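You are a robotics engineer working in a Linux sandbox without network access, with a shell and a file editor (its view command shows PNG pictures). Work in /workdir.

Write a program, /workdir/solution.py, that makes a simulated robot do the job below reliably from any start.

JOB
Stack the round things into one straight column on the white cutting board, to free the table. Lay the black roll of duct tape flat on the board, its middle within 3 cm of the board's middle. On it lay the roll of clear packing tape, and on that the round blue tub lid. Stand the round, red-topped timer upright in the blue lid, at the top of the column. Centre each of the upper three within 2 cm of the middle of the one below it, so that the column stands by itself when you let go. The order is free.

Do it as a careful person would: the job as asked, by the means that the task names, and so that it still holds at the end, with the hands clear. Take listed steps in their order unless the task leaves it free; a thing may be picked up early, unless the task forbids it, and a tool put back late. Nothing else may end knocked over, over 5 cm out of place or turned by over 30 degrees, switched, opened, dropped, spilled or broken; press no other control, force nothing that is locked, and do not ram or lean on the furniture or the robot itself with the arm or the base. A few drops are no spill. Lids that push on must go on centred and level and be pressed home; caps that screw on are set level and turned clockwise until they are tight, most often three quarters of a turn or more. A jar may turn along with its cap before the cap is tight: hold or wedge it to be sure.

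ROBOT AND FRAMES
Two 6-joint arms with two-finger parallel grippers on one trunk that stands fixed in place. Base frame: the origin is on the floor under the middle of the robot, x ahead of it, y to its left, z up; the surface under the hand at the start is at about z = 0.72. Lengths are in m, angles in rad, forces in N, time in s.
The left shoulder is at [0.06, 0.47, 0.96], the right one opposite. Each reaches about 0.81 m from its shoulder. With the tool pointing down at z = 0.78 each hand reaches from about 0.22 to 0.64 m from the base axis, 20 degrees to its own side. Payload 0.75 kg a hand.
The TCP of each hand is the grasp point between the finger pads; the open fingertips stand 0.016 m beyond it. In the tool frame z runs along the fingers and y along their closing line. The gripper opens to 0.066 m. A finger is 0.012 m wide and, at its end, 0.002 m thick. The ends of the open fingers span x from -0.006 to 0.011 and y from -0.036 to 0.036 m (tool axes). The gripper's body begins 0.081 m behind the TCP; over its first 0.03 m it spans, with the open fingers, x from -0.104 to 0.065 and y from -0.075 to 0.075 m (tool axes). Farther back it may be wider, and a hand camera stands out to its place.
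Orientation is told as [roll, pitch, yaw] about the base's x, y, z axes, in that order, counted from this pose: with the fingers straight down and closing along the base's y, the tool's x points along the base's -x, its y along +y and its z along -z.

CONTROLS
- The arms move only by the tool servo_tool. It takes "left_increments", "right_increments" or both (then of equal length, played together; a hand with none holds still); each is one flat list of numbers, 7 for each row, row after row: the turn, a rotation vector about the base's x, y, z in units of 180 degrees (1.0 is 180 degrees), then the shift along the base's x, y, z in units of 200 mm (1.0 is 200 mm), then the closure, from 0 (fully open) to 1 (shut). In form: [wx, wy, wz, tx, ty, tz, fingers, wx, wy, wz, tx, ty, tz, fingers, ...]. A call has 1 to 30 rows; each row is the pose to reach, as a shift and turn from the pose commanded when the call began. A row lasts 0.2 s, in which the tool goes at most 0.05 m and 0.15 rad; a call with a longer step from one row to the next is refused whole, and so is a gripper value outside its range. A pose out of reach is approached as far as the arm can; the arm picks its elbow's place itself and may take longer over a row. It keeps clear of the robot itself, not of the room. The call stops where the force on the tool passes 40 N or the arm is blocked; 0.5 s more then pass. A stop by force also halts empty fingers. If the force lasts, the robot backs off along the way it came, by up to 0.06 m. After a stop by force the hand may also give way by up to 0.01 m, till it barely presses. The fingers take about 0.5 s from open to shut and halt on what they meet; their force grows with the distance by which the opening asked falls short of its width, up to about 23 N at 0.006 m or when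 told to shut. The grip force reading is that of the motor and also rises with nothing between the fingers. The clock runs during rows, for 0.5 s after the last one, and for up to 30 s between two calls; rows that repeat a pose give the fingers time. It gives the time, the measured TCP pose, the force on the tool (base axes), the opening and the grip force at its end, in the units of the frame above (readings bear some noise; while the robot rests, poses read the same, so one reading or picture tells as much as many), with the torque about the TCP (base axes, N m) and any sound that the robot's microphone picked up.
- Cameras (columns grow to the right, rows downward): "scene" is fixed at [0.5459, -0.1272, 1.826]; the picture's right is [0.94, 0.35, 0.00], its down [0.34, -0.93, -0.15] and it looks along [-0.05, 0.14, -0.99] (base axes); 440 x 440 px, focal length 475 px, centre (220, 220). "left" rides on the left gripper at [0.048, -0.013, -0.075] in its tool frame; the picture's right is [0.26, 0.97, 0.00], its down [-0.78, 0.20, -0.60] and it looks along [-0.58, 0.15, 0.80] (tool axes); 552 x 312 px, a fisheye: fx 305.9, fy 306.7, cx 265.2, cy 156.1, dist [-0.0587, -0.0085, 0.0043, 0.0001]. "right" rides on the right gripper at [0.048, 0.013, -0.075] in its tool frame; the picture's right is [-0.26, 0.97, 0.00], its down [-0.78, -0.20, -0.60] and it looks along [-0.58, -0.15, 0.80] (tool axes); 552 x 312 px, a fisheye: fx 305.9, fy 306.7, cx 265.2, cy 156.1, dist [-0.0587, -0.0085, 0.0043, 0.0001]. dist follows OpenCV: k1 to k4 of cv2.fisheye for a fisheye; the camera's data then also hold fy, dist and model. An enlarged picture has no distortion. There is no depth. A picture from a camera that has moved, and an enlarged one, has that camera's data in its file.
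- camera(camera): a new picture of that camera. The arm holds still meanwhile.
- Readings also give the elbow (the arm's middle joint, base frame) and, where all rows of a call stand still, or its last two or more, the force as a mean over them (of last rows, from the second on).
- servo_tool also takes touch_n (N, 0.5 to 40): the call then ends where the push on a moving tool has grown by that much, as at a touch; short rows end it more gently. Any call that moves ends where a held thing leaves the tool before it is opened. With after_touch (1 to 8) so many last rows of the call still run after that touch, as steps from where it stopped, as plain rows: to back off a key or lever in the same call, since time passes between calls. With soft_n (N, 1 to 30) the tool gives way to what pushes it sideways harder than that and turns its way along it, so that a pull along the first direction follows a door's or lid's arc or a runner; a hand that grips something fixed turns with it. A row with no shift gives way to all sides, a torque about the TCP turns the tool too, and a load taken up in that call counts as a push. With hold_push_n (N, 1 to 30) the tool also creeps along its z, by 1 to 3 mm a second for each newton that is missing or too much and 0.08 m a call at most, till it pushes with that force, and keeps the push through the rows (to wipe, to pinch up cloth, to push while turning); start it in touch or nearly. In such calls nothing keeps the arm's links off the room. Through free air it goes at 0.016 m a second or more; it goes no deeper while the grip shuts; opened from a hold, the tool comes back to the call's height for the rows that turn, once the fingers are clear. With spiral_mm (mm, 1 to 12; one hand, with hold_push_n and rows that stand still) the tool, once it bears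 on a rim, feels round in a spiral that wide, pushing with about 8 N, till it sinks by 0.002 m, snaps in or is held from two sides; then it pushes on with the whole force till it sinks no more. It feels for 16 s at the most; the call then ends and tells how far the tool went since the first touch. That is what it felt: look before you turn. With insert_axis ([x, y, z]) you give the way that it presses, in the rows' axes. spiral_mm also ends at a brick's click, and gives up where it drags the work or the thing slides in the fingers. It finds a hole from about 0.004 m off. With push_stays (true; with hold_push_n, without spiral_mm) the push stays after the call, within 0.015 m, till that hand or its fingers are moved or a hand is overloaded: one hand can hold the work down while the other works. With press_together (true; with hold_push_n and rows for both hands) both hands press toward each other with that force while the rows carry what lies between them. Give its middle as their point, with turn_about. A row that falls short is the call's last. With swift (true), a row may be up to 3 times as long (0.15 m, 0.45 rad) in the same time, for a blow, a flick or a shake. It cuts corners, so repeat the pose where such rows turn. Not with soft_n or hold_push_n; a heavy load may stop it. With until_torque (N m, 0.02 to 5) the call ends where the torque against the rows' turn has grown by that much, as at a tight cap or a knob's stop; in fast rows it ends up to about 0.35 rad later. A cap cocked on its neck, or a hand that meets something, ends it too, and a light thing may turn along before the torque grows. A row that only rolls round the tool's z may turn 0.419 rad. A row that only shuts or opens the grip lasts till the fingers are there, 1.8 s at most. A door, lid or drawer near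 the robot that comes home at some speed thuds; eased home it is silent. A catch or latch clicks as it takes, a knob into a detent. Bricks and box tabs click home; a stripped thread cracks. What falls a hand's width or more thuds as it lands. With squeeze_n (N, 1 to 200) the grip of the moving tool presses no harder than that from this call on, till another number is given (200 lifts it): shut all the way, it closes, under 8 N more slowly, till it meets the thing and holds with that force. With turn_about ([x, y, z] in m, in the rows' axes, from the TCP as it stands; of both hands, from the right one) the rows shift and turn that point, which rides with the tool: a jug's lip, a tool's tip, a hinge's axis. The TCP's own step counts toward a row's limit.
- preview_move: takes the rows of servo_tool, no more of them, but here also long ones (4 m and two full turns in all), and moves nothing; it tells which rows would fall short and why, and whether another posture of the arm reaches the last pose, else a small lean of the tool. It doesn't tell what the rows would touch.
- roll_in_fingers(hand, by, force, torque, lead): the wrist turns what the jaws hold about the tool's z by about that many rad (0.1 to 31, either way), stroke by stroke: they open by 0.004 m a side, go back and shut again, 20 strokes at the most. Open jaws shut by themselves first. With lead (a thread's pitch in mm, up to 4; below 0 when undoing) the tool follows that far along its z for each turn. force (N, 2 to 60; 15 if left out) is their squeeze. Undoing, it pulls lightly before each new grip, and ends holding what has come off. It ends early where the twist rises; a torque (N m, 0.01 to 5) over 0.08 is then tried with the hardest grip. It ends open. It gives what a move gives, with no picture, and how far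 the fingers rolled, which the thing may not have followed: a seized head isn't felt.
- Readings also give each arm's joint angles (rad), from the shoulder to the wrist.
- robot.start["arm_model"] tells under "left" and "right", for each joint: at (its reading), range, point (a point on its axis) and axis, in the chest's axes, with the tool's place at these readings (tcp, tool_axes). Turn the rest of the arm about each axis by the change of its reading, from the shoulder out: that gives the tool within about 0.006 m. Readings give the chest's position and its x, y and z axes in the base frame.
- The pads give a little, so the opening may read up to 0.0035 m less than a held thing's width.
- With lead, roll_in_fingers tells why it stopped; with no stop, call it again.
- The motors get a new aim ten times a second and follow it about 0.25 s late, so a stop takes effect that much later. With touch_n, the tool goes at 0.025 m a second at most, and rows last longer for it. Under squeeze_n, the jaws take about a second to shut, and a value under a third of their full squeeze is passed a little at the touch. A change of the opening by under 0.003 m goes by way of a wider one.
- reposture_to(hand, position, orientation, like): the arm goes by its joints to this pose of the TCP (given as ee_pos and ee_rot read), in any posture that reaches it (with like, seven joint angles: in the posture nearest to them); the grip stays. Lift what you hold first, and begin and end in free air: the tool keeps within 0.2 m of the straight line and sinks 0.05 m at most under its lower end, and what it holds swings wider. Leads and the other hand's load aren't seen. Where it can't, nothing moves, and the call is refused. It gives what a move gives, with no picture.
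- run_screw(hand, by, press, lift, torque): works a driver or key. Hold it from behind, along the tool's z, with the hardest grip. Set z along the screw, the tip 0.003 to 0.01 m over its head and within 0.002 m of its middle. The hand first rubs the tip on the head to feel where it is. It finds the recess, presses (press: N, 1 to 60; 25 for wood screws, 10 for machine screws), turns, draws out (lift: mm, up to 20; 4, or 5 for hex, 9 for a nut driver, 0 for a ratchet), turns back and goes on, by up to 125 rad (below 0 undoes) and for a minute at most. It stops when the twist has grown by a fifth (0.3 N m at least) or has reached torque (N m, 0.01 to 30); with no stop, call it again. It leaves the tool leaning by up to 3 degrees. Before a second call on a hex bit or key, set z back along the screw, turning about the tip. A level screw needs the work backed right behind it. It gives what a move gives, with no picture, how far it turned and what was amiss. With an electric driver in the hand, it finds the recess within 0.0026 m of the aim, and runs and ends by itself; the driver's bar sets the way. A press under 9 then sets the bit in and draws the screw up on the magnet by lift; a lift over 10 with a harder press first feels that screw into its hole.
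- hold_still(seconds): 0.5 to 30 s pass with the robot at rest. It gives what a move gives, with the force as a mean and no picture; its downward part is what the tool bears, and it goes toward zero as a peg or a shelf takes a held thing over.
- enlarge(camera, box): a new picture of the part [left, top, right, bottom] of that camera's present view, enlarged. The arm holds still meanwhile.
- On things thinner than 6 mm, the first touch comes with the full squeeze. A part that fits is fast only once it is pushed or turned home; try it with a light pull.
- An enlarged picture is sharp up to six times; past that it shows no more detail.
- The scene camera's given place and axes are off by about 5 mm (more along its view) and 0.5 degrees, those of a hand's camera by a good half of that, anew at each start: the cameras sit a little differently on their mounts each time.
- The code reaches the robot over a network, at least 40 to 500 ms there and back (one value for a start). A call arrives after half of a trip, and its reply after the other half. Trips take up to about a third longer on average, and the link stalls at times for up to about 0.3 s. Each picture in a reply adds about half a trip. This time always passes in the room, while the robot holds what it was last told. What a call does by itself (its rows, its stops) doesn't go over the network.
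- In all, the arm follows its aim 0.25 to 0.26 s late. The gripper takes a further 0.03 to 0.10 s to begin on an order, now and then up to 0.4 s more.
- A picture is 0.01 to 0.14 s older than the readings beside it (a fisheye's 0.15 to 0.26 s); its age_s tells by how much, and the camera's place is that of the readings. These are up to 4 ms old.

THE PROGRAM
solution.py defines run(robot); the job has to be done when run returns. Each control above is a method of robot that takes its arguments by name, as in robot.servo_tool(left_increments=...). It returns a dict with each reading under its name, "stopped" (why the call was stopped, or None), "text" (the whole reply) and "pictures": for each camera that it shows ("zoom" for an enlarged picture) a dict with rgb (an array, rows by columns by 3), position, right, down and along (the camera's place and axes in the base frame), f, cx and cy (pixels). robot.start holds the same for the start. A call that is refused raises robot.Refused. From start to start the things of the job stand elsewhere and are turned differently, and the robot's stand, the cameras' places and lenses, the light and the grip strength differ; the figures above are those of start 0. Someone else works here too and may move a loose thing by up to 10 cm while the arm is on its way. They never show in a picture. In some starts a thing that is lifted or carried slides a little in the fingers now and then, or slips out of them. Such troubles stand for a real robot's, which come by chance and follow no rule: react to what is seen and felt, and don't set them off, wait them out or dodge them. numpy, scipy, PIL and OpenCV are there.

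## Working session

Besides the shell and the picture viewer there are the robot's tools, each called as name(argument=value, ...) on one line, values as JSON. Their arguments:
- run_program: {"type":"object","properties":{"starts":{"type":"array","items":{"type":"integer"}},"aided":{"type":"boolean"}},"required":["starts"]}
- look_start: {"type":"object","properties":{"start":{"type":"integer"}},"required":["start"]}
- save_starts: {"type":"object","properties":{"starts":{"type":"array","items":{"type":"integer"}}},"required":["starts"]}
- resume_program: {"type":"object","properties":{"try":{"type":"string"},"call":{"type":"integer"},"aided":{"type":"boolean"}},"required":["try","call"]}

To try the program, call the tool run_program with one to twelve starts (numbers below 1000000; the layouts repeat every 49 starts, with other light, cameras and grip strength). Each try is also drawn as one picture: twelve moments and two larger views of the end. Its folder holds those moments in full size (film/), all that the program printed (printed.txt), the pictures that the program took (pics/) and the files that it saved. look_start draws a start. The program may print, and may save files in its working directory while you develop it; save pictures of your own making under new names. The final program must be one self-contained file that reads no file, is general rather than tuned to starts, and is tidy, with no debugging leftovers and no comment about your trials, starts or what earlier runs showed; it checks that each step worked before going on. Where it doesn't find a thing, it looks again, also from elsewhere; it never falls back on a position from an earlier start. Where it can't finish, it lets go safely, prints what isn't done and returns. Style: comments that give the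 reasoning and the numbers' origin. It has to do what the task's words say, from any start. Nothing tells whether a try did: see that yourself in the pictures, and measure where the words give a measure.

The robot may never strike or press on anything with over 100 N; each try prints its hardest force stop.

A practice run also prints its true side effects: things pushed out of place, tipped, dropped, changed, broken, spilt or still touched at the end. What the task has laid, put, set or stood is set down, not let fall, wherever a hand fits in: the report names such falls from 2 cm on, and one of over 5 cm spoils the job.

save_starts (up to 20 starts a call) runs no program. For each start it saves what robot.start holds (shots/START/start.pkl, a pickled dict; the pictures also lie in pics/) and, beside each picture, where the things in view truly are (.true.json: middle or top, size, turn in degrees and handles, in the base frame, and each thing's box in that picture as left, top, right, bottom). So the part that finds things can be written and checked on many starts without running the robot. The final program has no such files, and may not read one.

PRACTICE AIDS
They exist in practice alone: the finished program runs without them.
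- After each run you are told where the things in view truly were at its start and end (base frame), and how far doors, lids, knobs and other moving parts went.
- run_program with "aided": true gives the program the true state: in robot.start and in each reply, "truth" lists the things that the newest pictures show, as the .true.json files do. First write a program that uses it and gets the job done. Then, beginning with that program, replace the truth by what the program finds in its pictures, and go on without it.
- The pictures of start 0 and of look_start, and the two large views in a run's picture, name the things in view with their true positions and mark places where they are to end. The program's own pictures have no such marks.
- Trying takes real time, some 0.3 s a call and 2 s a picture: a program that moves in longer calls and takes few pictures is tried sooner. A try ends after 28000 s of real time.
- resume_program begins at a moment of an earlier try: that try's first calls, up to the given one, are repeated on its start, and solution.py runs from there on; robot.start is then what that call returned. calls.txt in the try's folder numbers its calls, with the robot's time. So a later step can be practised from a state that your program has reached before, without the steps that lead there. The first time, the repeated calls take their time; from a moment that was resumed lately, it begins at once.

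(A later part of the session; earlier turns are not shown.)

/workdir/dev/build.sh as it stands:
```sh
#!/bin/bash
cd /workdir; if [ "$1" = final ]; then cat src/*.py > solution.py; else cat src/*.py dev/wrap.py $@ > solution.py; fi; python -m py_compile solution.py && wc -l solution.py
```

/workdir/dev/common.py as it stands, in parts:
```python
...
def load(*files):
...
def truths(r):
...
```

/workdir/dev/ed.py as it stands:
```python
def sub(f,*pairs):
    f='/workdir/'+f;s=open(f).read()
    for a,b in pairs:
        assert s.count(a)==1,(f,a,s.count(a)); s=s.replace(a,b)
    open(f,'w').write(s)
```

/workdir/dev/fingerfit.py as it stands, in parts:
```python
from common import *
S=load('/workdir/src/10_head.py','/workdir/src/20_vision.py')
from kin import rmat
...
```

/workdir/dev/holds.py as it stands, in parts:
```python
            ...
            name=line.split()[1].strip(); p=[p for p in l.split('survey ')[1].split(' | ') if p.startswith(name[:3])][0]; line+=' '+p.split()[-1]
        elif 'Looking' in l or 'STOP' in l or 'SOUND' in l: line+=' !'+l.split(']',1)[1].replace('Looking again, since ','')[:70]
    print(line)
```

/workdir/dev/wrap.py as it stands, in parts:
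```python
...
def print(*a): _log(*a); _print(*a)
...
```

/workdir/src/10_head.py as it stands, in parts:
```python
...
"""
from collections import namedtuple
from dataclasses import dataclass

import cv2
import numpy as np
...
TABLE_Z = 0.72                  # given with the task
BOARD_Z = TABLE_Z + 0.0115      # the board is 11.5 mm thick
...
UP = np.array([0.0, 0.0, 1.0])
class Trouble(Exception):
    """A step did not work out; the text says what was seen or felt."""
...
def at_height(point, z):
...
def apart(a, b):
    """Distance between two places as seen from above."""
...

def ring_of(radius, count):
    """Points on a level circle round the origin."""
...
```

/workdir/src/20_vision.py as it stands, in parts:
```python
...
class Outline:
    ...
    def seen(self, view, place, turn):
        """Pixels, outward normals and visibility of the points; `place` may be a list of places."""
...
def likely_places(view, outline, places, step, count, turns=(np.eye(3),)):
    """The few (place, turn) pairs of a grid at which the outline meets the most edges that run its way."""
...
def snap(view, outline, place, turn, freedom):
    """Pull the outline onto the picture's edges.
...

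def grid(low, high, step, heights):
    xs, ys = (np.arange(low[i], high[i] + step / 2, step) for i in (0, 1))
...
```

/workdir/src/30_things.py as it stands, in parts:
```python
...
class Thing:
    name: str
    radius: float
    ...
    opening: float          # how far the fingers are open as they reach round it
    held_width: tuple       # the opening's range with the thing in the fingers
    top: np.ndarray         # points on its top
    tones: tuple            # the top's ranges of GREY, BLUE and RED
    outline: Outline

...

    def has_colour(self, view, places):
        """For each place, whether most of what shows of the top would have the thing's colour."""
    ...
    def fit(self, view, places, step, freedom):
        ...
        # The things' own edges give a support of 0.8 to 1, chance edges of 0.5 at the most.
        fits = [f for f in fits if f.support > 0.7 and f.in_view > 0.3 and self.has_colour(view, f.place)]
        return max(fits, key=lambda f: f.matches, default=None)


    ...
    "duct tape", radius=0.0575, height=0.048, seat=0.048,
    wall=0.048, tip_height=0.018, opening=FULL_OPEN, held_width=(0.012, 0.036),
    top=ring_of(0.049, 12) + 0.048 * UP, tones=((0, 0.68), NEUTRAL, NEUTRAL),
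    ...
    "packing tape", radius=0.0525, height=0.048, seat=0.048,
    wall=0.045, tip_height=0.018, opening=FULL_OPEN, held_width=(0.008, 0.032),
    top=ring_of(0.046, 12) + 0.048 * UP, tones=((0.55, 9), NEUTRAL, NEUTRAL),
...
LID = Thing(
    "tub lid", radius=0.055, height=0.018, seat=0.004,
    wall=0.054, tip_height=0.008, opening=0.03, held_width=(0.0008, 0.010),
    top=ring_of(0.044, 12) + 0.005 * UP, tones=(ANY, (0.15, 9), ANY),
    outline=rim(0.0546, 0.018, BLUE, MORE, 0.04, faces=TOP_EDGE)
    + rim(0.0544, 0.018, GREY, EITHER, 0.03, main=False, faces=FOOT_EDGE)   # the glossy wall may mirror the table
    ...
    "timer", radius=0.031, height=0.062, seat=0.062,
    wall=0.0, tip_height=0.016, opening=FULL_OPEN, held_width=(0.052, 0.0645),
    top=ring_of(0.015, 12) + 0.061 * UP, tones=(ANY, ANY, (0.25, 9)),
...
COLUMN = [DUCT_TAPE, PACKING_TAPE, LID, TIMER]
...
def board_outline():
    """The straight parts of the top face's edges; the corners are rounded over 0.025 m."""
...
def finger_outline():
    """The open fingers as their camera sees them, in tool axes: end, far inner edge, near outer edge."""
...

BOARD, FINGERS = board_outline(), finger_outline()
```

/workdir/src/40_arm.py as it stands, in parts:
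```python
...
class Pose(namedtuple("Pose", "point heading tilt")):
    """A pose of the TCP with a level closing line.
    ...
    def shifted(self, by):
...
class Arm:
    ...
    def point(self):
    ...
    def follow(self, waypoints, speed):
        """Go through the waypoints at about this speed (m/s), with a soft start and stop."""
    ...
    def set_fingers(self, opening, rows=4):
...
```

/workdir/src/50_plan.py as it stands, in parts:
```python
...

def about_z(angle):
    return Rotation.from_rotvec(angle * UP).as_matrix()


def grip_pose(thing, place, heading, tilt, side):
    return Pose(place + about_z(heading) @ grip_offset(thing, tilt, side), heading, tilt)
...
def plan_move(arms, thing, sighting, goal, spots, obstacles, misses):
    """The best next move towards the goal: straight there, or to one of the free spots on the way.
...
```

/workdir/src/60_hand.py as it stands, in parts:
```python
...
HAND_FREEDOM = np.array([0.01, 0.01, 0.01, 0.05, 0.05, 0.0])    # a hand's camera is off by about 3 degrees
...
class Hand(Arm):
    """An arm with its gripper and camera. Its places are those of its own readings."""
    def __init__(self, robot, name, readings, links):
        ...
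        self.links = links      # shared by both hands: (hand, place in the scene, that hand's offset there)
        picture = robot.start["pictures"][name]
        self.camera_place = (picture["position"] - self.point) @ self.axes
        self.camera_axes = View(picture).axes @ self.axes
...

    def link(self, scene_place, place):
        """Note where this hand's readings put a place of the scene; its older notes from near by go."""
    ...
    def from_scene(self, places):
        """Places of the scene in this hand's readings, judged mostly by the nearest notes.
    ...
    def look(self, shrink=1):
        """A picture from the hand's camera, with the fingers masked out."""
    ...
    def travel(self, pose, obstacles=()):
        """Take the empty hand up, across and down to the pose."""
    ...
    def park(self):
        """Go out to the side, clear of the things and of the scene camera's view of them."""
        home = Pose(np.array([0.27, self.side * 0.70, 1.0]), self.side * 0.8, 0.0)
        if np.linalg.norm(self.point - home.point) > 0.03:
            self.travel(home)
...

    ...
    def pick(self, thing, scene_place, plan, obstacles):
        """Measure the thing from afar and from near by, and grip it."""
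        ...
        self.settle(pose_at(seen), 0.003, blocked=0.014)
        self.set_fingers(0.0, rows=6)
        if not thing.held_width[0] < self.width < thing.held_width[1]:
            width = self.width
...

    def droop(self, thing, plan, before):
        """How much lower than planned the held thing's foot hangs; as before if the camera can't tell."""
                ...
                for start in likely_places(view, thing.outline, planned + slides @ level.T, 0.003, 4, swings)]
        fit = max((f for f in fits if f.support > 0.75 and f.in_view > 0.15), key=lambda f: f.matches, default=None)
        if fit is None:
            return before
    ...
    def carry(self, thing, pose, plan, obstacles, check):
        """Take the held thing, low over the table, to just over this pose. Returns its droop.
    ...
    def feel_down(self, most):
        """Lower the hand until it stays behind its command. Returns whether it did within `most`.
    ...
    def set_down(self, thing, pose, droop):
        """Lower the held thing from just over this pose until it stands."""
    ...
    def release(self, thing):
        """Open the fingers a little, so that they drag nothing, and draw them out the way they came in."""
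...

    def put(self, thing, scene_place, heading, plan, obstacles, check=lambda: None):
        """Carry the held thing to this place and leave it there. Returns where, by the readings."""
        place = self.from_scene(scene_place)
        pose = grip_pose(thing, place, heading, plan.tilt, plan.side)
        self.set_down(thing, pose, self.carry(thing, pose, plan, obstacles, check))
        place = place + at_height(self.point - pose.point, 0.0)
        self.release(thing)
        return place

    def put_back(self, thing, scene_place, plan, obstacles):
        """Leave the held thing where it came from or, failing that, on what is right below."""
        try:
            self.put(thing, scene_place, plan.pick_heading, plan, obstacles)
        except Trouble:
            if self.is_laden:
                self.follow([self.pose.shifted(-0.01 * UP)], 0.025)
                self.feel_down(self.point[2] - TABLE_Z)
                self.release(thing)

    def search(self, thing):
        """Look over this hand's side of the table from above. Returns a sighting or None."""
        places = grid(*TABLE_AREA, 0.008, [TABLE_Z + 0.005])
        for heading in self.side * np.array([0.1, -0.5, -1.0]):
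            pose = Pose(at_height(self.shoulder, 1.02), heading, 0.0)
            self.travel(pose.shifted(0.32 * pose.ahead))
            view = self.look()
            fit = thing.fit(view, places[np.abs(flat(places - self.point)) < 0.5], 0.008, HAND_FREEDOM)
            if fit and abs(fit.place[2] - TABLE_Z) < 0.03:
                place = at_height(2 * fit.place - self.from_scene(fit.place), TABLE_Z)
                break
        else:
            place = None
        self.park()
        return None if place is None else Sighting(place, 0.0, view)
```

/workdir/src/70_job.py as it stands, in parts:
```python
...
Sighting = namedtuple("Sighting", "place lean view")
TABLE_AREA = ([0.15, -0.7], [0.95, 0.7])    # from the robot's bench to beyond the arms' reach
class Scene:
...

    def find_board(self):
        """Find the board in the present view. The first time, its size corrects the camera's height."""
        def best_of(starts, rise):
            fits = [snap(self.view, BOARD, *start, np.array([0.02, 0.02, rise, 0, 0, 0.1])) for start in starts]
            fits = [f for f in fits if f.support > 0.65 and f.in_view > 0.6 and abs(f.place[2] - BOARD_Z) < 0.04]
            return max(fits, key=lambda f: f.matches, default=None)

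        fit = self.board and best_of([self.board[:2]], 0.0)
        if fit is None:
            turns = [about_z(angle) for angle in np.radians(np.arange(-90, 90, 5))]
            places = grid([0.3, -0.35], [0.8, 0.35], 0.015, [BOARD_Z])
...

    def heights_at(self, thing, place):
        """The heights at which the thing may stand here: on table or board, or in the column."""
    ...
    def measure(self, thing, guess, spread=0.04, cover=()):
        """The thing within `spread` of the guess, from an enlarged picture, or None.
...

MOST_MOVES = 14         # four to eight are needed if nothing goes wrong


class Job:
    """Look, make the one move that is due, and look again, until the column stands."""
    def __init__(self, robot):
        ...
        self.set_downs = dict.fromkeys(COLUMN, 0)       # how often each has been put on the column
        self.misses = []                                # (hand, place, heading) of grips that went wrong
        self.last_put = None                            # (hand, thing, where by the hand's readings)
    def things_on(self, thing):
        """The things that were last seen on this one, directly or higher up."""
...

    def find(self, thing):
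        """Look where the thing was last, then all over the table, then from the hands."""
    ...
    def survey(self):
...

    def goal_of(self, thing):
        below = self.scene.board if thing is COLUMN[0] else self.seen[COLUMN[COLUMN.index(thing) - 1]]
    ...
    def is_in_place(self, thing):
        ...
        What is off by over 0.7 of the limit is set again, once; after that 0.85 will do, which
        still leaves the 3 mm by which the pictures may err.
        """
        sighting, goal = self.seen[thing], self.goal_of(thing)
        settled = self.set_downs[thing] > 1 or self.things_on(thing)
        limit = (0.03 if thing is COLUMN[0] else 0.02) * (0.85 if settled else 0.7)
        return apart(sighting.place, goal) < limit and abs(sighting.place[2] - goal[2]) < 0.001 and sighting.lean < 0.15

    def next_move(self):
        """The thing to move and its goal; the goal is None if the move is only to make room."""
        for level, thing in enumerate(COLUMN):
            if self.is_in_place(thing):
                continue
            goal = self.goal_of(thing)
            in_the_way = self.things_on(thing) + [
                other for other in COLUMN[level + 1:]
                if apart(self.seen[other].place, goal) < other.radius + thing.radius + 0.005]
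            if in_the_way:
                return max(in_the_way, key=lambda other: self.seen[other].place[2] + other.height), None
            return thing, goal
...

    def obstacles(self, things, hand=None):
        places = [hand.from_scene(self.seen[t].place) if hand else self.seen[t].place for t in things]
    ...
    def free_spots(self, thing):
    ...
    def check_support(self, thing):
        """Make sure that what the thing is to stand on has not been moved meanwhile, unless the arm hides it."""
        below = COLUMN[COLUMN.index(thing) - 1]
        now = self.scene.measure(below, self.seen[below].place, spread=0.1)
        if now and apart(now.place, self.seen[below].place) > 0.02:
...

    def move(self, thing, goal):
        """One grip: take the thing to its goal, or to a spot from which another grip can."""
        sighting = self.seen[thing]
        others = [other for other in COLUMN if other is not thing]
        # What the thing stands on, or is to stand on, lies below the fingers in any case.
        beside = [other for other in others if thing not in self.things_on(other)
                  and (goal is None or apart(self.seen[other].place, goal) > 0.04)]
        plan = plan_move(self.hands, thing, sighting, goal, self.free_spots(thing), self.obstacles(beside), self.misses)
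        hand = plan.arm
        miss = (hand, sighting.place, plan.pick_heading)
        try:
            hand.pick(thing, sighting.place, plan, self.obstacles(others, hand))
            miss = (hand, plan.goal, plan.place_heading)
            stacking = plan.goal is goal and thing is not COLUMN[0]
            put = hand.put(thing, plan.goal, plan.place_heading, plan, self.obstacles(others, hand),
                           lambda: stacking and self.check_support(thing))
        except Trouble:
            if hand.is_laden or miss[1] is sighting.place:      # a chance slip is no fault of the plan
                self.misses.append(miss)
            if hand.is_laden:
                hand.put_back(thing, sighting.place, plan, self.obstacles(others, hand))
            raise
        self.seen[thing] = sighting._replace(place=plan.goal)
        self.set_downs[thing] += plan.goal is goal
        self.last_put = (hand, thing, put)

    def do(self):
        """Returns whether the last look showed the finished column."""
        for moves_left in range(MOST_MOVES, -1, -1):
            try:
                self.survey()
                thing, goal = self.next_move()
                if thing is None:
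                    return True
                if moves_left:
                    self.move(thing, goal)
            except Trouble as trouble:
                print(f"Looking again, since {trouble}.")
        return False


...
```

View /tmp/show.png

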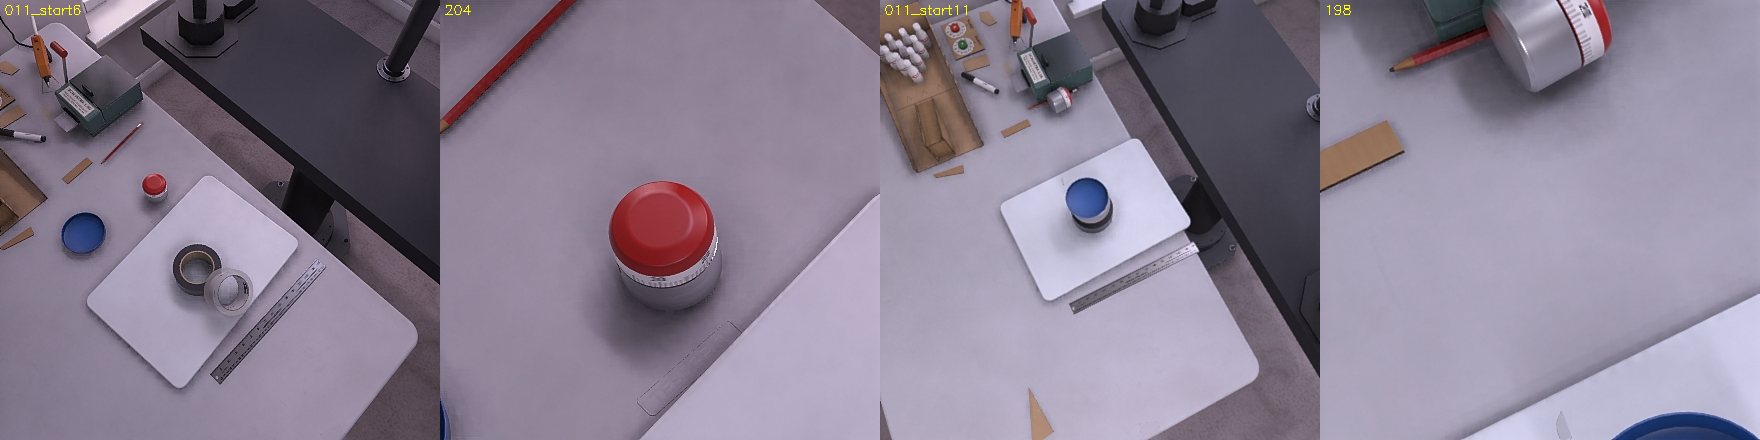

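```bash
cd /workdir && python - <<'E'
import glob,re
W={}
for f in glob.glob('runs/0*/log.txt'):
    for l in open(f):
        if 'PICK' in l: m=re.search(r'PICK (\w+).* tilt (\S+)',l); cur=(m[1],m[2])
        m=re.search(r'(gripped|droop.*|carried|down at.*) w (\S+)',l)
        if m: W.setdefault(cur[0],[]).append((float(m[2]),cur[1]))
for k,v in W.items(): v.sort(); print(k,len(v),v[:8],v[-4:])
E
grep -h "gripped" runs/0*/log.txt | sed 's/.*F //' | cut -d. -f1 | sort -n | uniq -c | tr '\n' ' '
```

```text
duct 146 [(17.0, '0.30'), (17.0, '0.30'), (17.0, '0.30'), (17.2, '0.22'), (17.2, '0.22'), (17.2, '0.22'), (17.2, '0.22'), (17.2, '0.22')] [(23.0, '0.82'), (23.4, '0.67'), (23.4, '0.67'), (23.6, '0.82')]
packing 148 [(12.8, '0.22'), (12.8, '0.22'), (12.9, '0.22'), (12.9, '0.22'), (12.9, '0.22'), (12.9, '0.22'), (12.9, '0.22'), (13.0, '0.22')] [(18.1, '0.67'), (18.3, '0.67'), (18.4, '0.67'), (19.6, '0.67')]
tub 111 [(1.4, '0.22'), (1.4, '0.22'), (1.4, '0.22'), (1.6, '0.22'), (1.6, '0.22'), (1.6, '0.22'), (1.6, '0.60'), (1.6, '0.60')] [(3.5, '0.30'), (3.5, '0.30'), (3.5, '0.30'), (3.5, '0.53')]
timer 111 [(60.5, '0.67'), (60.5, '0.67'), (60.5, '0.67'), (60.6, '0.38'), (60.6, '0.38'), (60.6, '0.38'), (60.6, '0.38'), (60.6, '0.38')] [(61.4, '0.30'), (61.4, '0.30'), (61.7, '0.30'), (61.7, '0.30')]
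      1 19       5 20       5 21       3 22      11 23       8 24       7 25       6 28       4 29       2 31      32 32      51 33 
```

```bash
cd /workdir/dev && python - <<'E'
from ed import sub
sub('src/10_head.py',("from collections import namedtuple\n","from collections import namedtuple\nfrom contextlib import suppress\n"),
('''def ring_of(''','''def about_z(angle):
    return Rotation.from_rotvec(angle * UP).as_matrix()


def ring_of('''))
sub('src/50_plan.py',('''def about_z(angle):
    return Rotation.from_rotvec(angle * UP).as_matrix()


''',''))
sub('src/20_vision.py',('''def grid(low''','''def best_fit(fits):
    return max(fits, key=lambda fit: fit.matches, default=None)


def grid(low'''))
sub('src/30_things.py',
('''        fits = [f for f in fits if f.support > 0.7 and f.in_view > 0.3 and self.has_colour(view, f.place)]
        return max(fits, key=lambda f: f.matches, default=None)
''','''        return best_fit(f for f in fits if f.support > 0.7 and f.in_view > 0.3 and self.has_colour(view, f.place))
'''),
('''    held_width: tuple       # the opening's range with the thing in the fingers
''','''    held_width: tuple       # the opening's range with the thing in the fingers
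    creep: float            # how far the closing fingers wedge it ahead
'''),
("held_width=(0.012, 0.036),","held_width=(0.012, 0.036), creep=0.008,"),
("held_width=(0.008, 0.032),","held_width=(0.008, 0.032), creep=0.003,"),
("held_width=(0.0008, 0.010),","held_width=(0.0008, 0.010), creep=0.001,"),
("held_width=(0.052, 0.0645),","held_width=(0.052, 0.0645), creep=0.0,"),
('''BOARD, FINGERS = board_outline(), finger_outline()
''','''BOARD, FINGERS = board_outline(), finger_outline()


def fit_board(view, freedom, last=None):
    """The board where it was last, or else anywhere in front of the robot; None if it does not show."""
    def best_of(starts):
        fits = [snap(view, BOARD, *start, freedom) for start in starts]
        return best_fit(f for f in fits if f.support > 0.65 and f.in_view > 0.6 and abs(f.place[2] - BOARD_Z) < 0.04)

    turns = [about_z(angle) for angle in np.radians(np.arange(-90, 90, 5))]
    places = grid([0.3, -0.35], [0.8, 0.35], 0.015, [BOARD_Z])
    return last and best_of([last[:2]]) or best_of(likely_places(view, BOARD, places, 0.015, 4, turns))
'''))
s=open('/workdir/src/60_hand.py').read()
a=s.index('    def put(self')
s=s[:a]+'''    def put(self, thing, scene_place, heading, plan, obstacles, check=lambda: None):
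        """Carry the held thing to this place and leave it there. Returns where, by the readings."""
        place = self.from_scene(scene_place)
        pose = grip_pose(thing, place, heading, plan.tilt, plan.side)
        pose = pose.shifted(-thing.creep * pose.ahead)
        self.set_down(thing, pose, self.carry(thing, pose, plan, obstacles, check))
        place = place + at_height(self.point - pose.point, 0.0)
        self.release(thing)
        return place

    def let_go(self):
        """Set whatever is still in the fingers down on what is right below it."""
        if self.is_laden:
            with suppress(Trouble):     # a stop on the way down is a touch as well
                self.follow([self.pose.shifted(-0.01 * UP)], 0.025)
                self.feel_down(self.point[2] - TABLE_Z)
            self.release(self.gripped)

    def search(self, fit_in):
        """Look over the table from three places until `fit_in` finds something in a view.

        Returns the fit, with its place in the scene, and that view; or None.
        """
        found = None
        for heading in self.side * np.array([-0.5, 0.1, -1.0]):
            pose = Pose(at_height(self.shoulder, 1.02), heading, 0.0)
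            self.travel(pose.shifted(0.32 * pose.ahead))
            view = self.look()
            fit = fit_in(view)
            if fit:
                found = fit._replace(place=2 * fit.place - self.from_scene(fit.place)), view
                break
        self.park()
        return found
'''
open('/workdir/src/60_hand.py','w').write(s)
sub('src/60_hand.py',
('''        fit = max((f for f in fits if f.support > 0.75 and f.in_view > 0.15), key=lambda f: f.matches, default=None)
''','''        fit = best_fit(f for f in fits if f.support > 0.75 and f.in_view > 0.15)
'''),
('''        home = Pose(np.array([0.27, self.side * 0.70, 1.0]), self.side * 0.8, 0.0)
''','''        self.let_go()
        home = Pose(np.array([0.27, self.side * 0.70, 1.0]), self.side * 0.8, 0.0)
'''),
('''        self.set_fingers(0.0, rows=6)
''','''        self.gripped = thing
        self.set_fingers(0.0, rows=6)
'''),
('''        picture = robot.start["pictures"][name]
''','''        self.gripped = None     # the thing on which the fingers shut last
        picture = robot.start["pictures"][name]
'''))
s=open('/workdir/src/70_job.py').read()
a=s.index('    def find_board('); b=s.index('    def heights_at(')
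s=s[:a]+'''    def find_board(self):
        """Whether the board shows in the present view. The first time, its size corrects the camera's height."""
        fit = fit_board(self.view, np.array([0.02, 0.02, 0.0 if self.board else 0.01, 0, 0, 0.1]), self.board)
        if fit:
            self.camera_shift += (BOARD_Z - fit.place[2]) * UP
            self.view.position += (BOARD_Z - fit.place[2]) * UP
            self.board = fit._replace(place=at_height(fit.place, BOARD_Z))
        return fit is not None

'''+s[b:]
a=s.index('    def move(self')
s=s[:a]+'''    def move(self, thing, goal):
        """One grip: take the thing to its goal, or to a spot from which another grip can."""
        sighting = self.seen[thing]
        others = [other for other in COLUMN if other is not thing]
        # What the thing stands on, or is to stand on, lies below the fingers in any case.
        beside = [other for other in others if thing not in self.things_on(other)
                  and (goal is None or apart(self.seen[other].place, goal) > 0.04)]
        plan = plan_move(self.hands, thing, sighting, goal, self.free_spots(thing), self.obstacles(beside), self.misses)
        hand, arrives = plan.arm, plan.goal is goal
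        try:
            hand.pick(thing, sighting.place, plan, self.obstacles(others, hand))
        except Trouble:
            self.misses.append((hand, sighting.place, plan.pick_heading))
            raise
        self.unsettled.add(thing)
        try:
            put = hand.put(thing, plan.goal, plan.place_heading, plan, self.obstacles(others, hand),
                           lambda: arrives and self.check_support(thing))
        except Trouble:
            if hand.is_laden:       # a chance slip is no fault of the plan, but anything else may be
                self.misses.append((hand, plan.goal, plan.place_heading))
                hand.put(thing, sighting.place, plan.pick_heading, plan, self.obstacles(others, hand))
            raise
        self.unsettled.remove(thing)
        self.seen[thing] = sighting._replace(place=plan.goal)
        self.set_downs[thing] += arrives
        self.last_put = (hand, thing, put)

    def do(self):
        """Go on until a look shows the finished column; raises Trouble if that cannot be had."""
        moves = failed_looks = 0
        while moves <= MOST_MOVES and failed_looks < MOST_FAILED_LOOKS:
            try:
                failed_looks += 1
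                self.survey()
                failed_looks = 0
                self.undone = list(dropwhile(self.is_in_place, COLUMN))
                if not self.undone:
                    return
                moves += 1
                if moves <= MOST_MOVES:
                    self.move(*self.next_move())
            except Trouble as trouble:
                print(f"Trouble: {trouble}.")
'''
open('/workdir/src/70_job.py','w').write(s)
E
```

```text
(no output)
```

```bash
cd /workdir/dev && python - <<'E'
from ed import sub
s=open('/workdir/src/70_job.py').read()
a=s.index('    def do(self')
s=s[:a]+'''    def do(self):
        """Go on until a look shows the finished column; raises Trouble if that cannot be had."""
        for moves_left in range(MOST_MOVES, -1, -1):
            patiently(self.survey)
            self.undone = list(dropwhile(self.is_in_place, COLUMN))
            if not self.undone:
                return
            if moves_left:
                try:
                    self.move(*self.next_move())
                except Trouble as trouble:
                    print(f"Looking again after this: {trouble}.")
        raise Trouble(f"{MOST_MOVES} moves were not enough")


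def run(robot):
    job = Job(robot)
    try:
        job.do()
        print("The column stands.")
    except Trouble as trouble:
        for hand in job.hands:
            with suppress(Trouble):
                patiently(hand.park)
        print(f"Giving up: {trouble}. Not stacked: {', '.join(thing.name for thing in job.undone)}.")
'''
a=s.index('    def next_move('); b=s.index('    def obstacles(')
s=s[:a]+'''    def next_move(self):
        """The thing to move and its goal; the goal is None if the move is only to make room."""
        thing, *upper = self.undone
        goal = self.goal_of(thing)
        in_the_way = self.things_on(thing) + [
            other for other in upper if apart(self.seen[other].place, goal) < other.radius + thing.radius + 0.005]
        if in_the_way:
            return max(in_the_way, key=lambda other: self.seen[other].place[2] + other.height), None
        return thing, goal

'''+s[b:]
a=s.index('    def find(self'); b=s.index('    def goal_of(')
s=s[:a]+'''    def search_from_hands(self, fit_in, name):
        """What the scene camera misses is looked for from both hands. Returns a fit and its view."""
        found = next(filter(None, (hand.search(fit_in) for hand in self.hands)), None)
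        if found is None:
            raise Trouble(f"no camera shows the {name} resting level")
        return found

    def find_board(self):
        if not self.scene.find_board():
            freedom = HAND_FREEDOM + [0, 0, 0, 0, 0, 0.1]
            fit, _ = self.search_from_hands(lambda view: fit_board(view, freedom), "cutting board")
            self.scene.board = fit._replace(place=at_height(fit.place, BOARD_Z))

    def find(self, thing):
        """Look where the thing was last, then all over the table, then from the hands."""
        sighting = None
        if thing in self.seen:
            cover = [(other, self.seen[other].place) for other in self.things_on(thing)]
            if cover and thing is not LID:
                return self.seen[thing]     # a roll's top does not show under a thing; the lid's rim does
            sighting = self.scene.measure(thing, self.seen[thing].place, cover=cover)
        sighting = sighting or self.scene.search(thing)
        if sighting is None:
            places = grid(*TABLE_AREA, 0.008, [TABLE_Z + 0.005])
            fit, view = self.search_from_hands(lambda view: thing.fit(view, places, 0.008, HAND_FREEDOM), thing.name)
            sighting = Sighting(at_height(fit.place, self.scene.heights_at(thing, fit.place)[0]), 0.0, view)
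        return sighting

    def survey(self):
        """With the hands parked, bring all sightings up to date, from the column's top down."""
        for hand in self.hands:
            hand.park()
        self.scene.look()
        self.find_board()
        for thing in reversed(COLUMN):
            self.seen[thing] = self.find(thing)
        if self.last_put:
            hand, thing, place = self.last_put
            if apart(hand.from_scene(self.seen[thing].place), place) < 0.03:
                hand.link(self.seen[thing].place, place)
            self.last_put = None

'''+s[b:]
open('/workdir/src/70_job.py','w').write(s)
sub('src/70_job.py',
('''MOST_MOVES = 14         # four to eight are needed if nothing goes wrong
''','''MOST_MOVES = 20         # four to eight are needed if nothing goes wrong


def patiently(step):
    """Try a step that does no harm when repeated, up to three times."""
    for _ in range(2):
        try:
            return step()
        except Trouble as trouble:
            print(f"Once more after this: {trouble}.")
    return step()
'''),
('''        self.misses = []  ''','''        self.unsettled = set()                          # things that left the fingers without a set-down
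        self.undone = COLUMN                            # what the last full look did not show in place
        self.misses = []  '''),
('''        still leaves the 3 mm by which the pictures may err.
        """
''','''        still leaves the 3 mm by which the pictures may err. What fell into place is set again too.
        """
'''),
('''        return apart(sighting.place, goal) < limit and abs(sighting.place[2] - goal[2]) < 0.001 and sighting.lean < 0.15
''','''        return (apart(sighting.place, goal) < limit and abs(sighting.place[2] - goal[2]) < 0.001
                and sighting.lean < 0.15 and thing not in self.unsettled)
'''),
('''        below = COLUMN[COLUMN.index(thing) - 1]
        now =''','''        if thing is COLUMN[0]:
            return      # the board is wide enough to take the roll even after a shift of 10 cm
        below = COLUMN[COLUMN.index(thing) - 1]
        now ='''))
sub('src/10_head.py',("from dataclasses import dataclass\n","from dataclasses import dataclass\nfrom itertools import dropwhile\n"))
sub('src/60_hand.py',('''            if fit:
                found =''','''            if fit and abs(fit.place[2] - TABLE_Z) < 0.035:
                found ='''))
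sub('dev/holds.py',("elif 'Looking' in l or","elif 'Looking' in l or 'Once more' in l or 'Giving' in l or"),("'Looking again, since '","'Looking again after this: '"))
E
cd /workdir; dev/build.sh; cat > dev/s1.py <<'E'
import sys; sys.path.insert(0,'/workdir/dev')
from common import *
S=load()
class R:
    def __init__(s,start,r): s.start=start; s.r=r
    def camera(s,camera): return s.r
for run in ('011_start6','011_start11'):
    start,P=pickle.load(open(f'/workdir/runs/{run}/pics.pkl','rb'))
    last=[n for n,k,h,r in P if 'scene' in r['pictures']][-1]
    T={}
    for n,k,h,r in P: T.update(truths(r))
    for n,k,h,r in P:
        name=list(r['pictures'])[0]
        if n>last and name in('left','right'):
            rd=dict(start); hand=S.Hand(R(start,r),name,rd,[]); v=hand.look(); t0=time.time()
            f=S.fit_board(v,S.HAND_FREEDOM+[0,0,0,0,0,.1]); out=f and (np.round((f.place-T['cutting board']['centre'])*1000),round(f.support,2),round(f.in_view,2))
            t1=time.time()
            places=S.grid(*S.TABLE_AREA,0.008,[S.TABLE_Z+0.005]); o=[]
            for th,nm in zip(S.COLUMN,('duct tape','packing tape roll','tub lid','kitchen timer')):
                f=th.fit(v,places,0.008,S.HAND_FREEDOM); o.append(f and np.round((f.place-T[nm]['centre'])*1000))
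            print(run,n,name,out,o,f'{t1-t0:.1f} {time.time()-t1:.1f}')
E
python dev/s1.py
```

```text
1288 solution.py
011_start6 212 left None [None, None, None, None] 2.5 2.1
011_start6 214 left (array([-0., -4.,  6.]), np.float64(1.0), np.float64(0.63)) [array([  7.,  -9., -28.]), None, None, None] 2.5 2.7
011_start6 216 left (array([-13.,  15.,  -7.]), np.float64(1.0), np.float64(0.66)) [array([-10.,  13., -39.]), None, array([ -3.,  22., -25.]), array([ -2.,  12., -23.])] 2.5 2.9
011_start6 219 right None [None, None, None, array([-23.,  22., -15.])] 2.4 1.4
011_start6 221 right (array([-34.,  24.,   7.]), np.float64(1.0), np.float64(0.65)) [None, None, array([ -6.,  36., -21.]), array([-13.,  19., -22.])] 2.4 2.8
011_start6 223 right (array([-28.,  29.,  -1.]), np.float64(0.93), np.float64(0.82)) [array([-26.,  30., -30.]), None, None, None] 2.5 2.4
011_start11 201 left None [None, None, None, None] 2.4 1.9
011_start11 203 left (array([ 2., 47.,  4.]), np.float64(0.79), np.float64(0.63)) [None, None, None, None] 2.4 2.7
011_start11 205 left (array([-1., -8., 10.]), np.float64(0.87), np.float64(0.66)) [None, None, None, None] 2.5 3.1
011_start11 208 right None [None, None, None, None] 2.4 1.6
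011_start11 210 right (array([-12.,   8.,   3.]), np.float64(1.0), np.float64(0.6)) [None, None, None, None] 2.4 2.6
011_start11 212 right (array([-3., 23., 11.]), np.float64(0.93), np.float64(0.66)) [None, None, array([ 151.,  149., -110.]), None] 2.4 2.9
```

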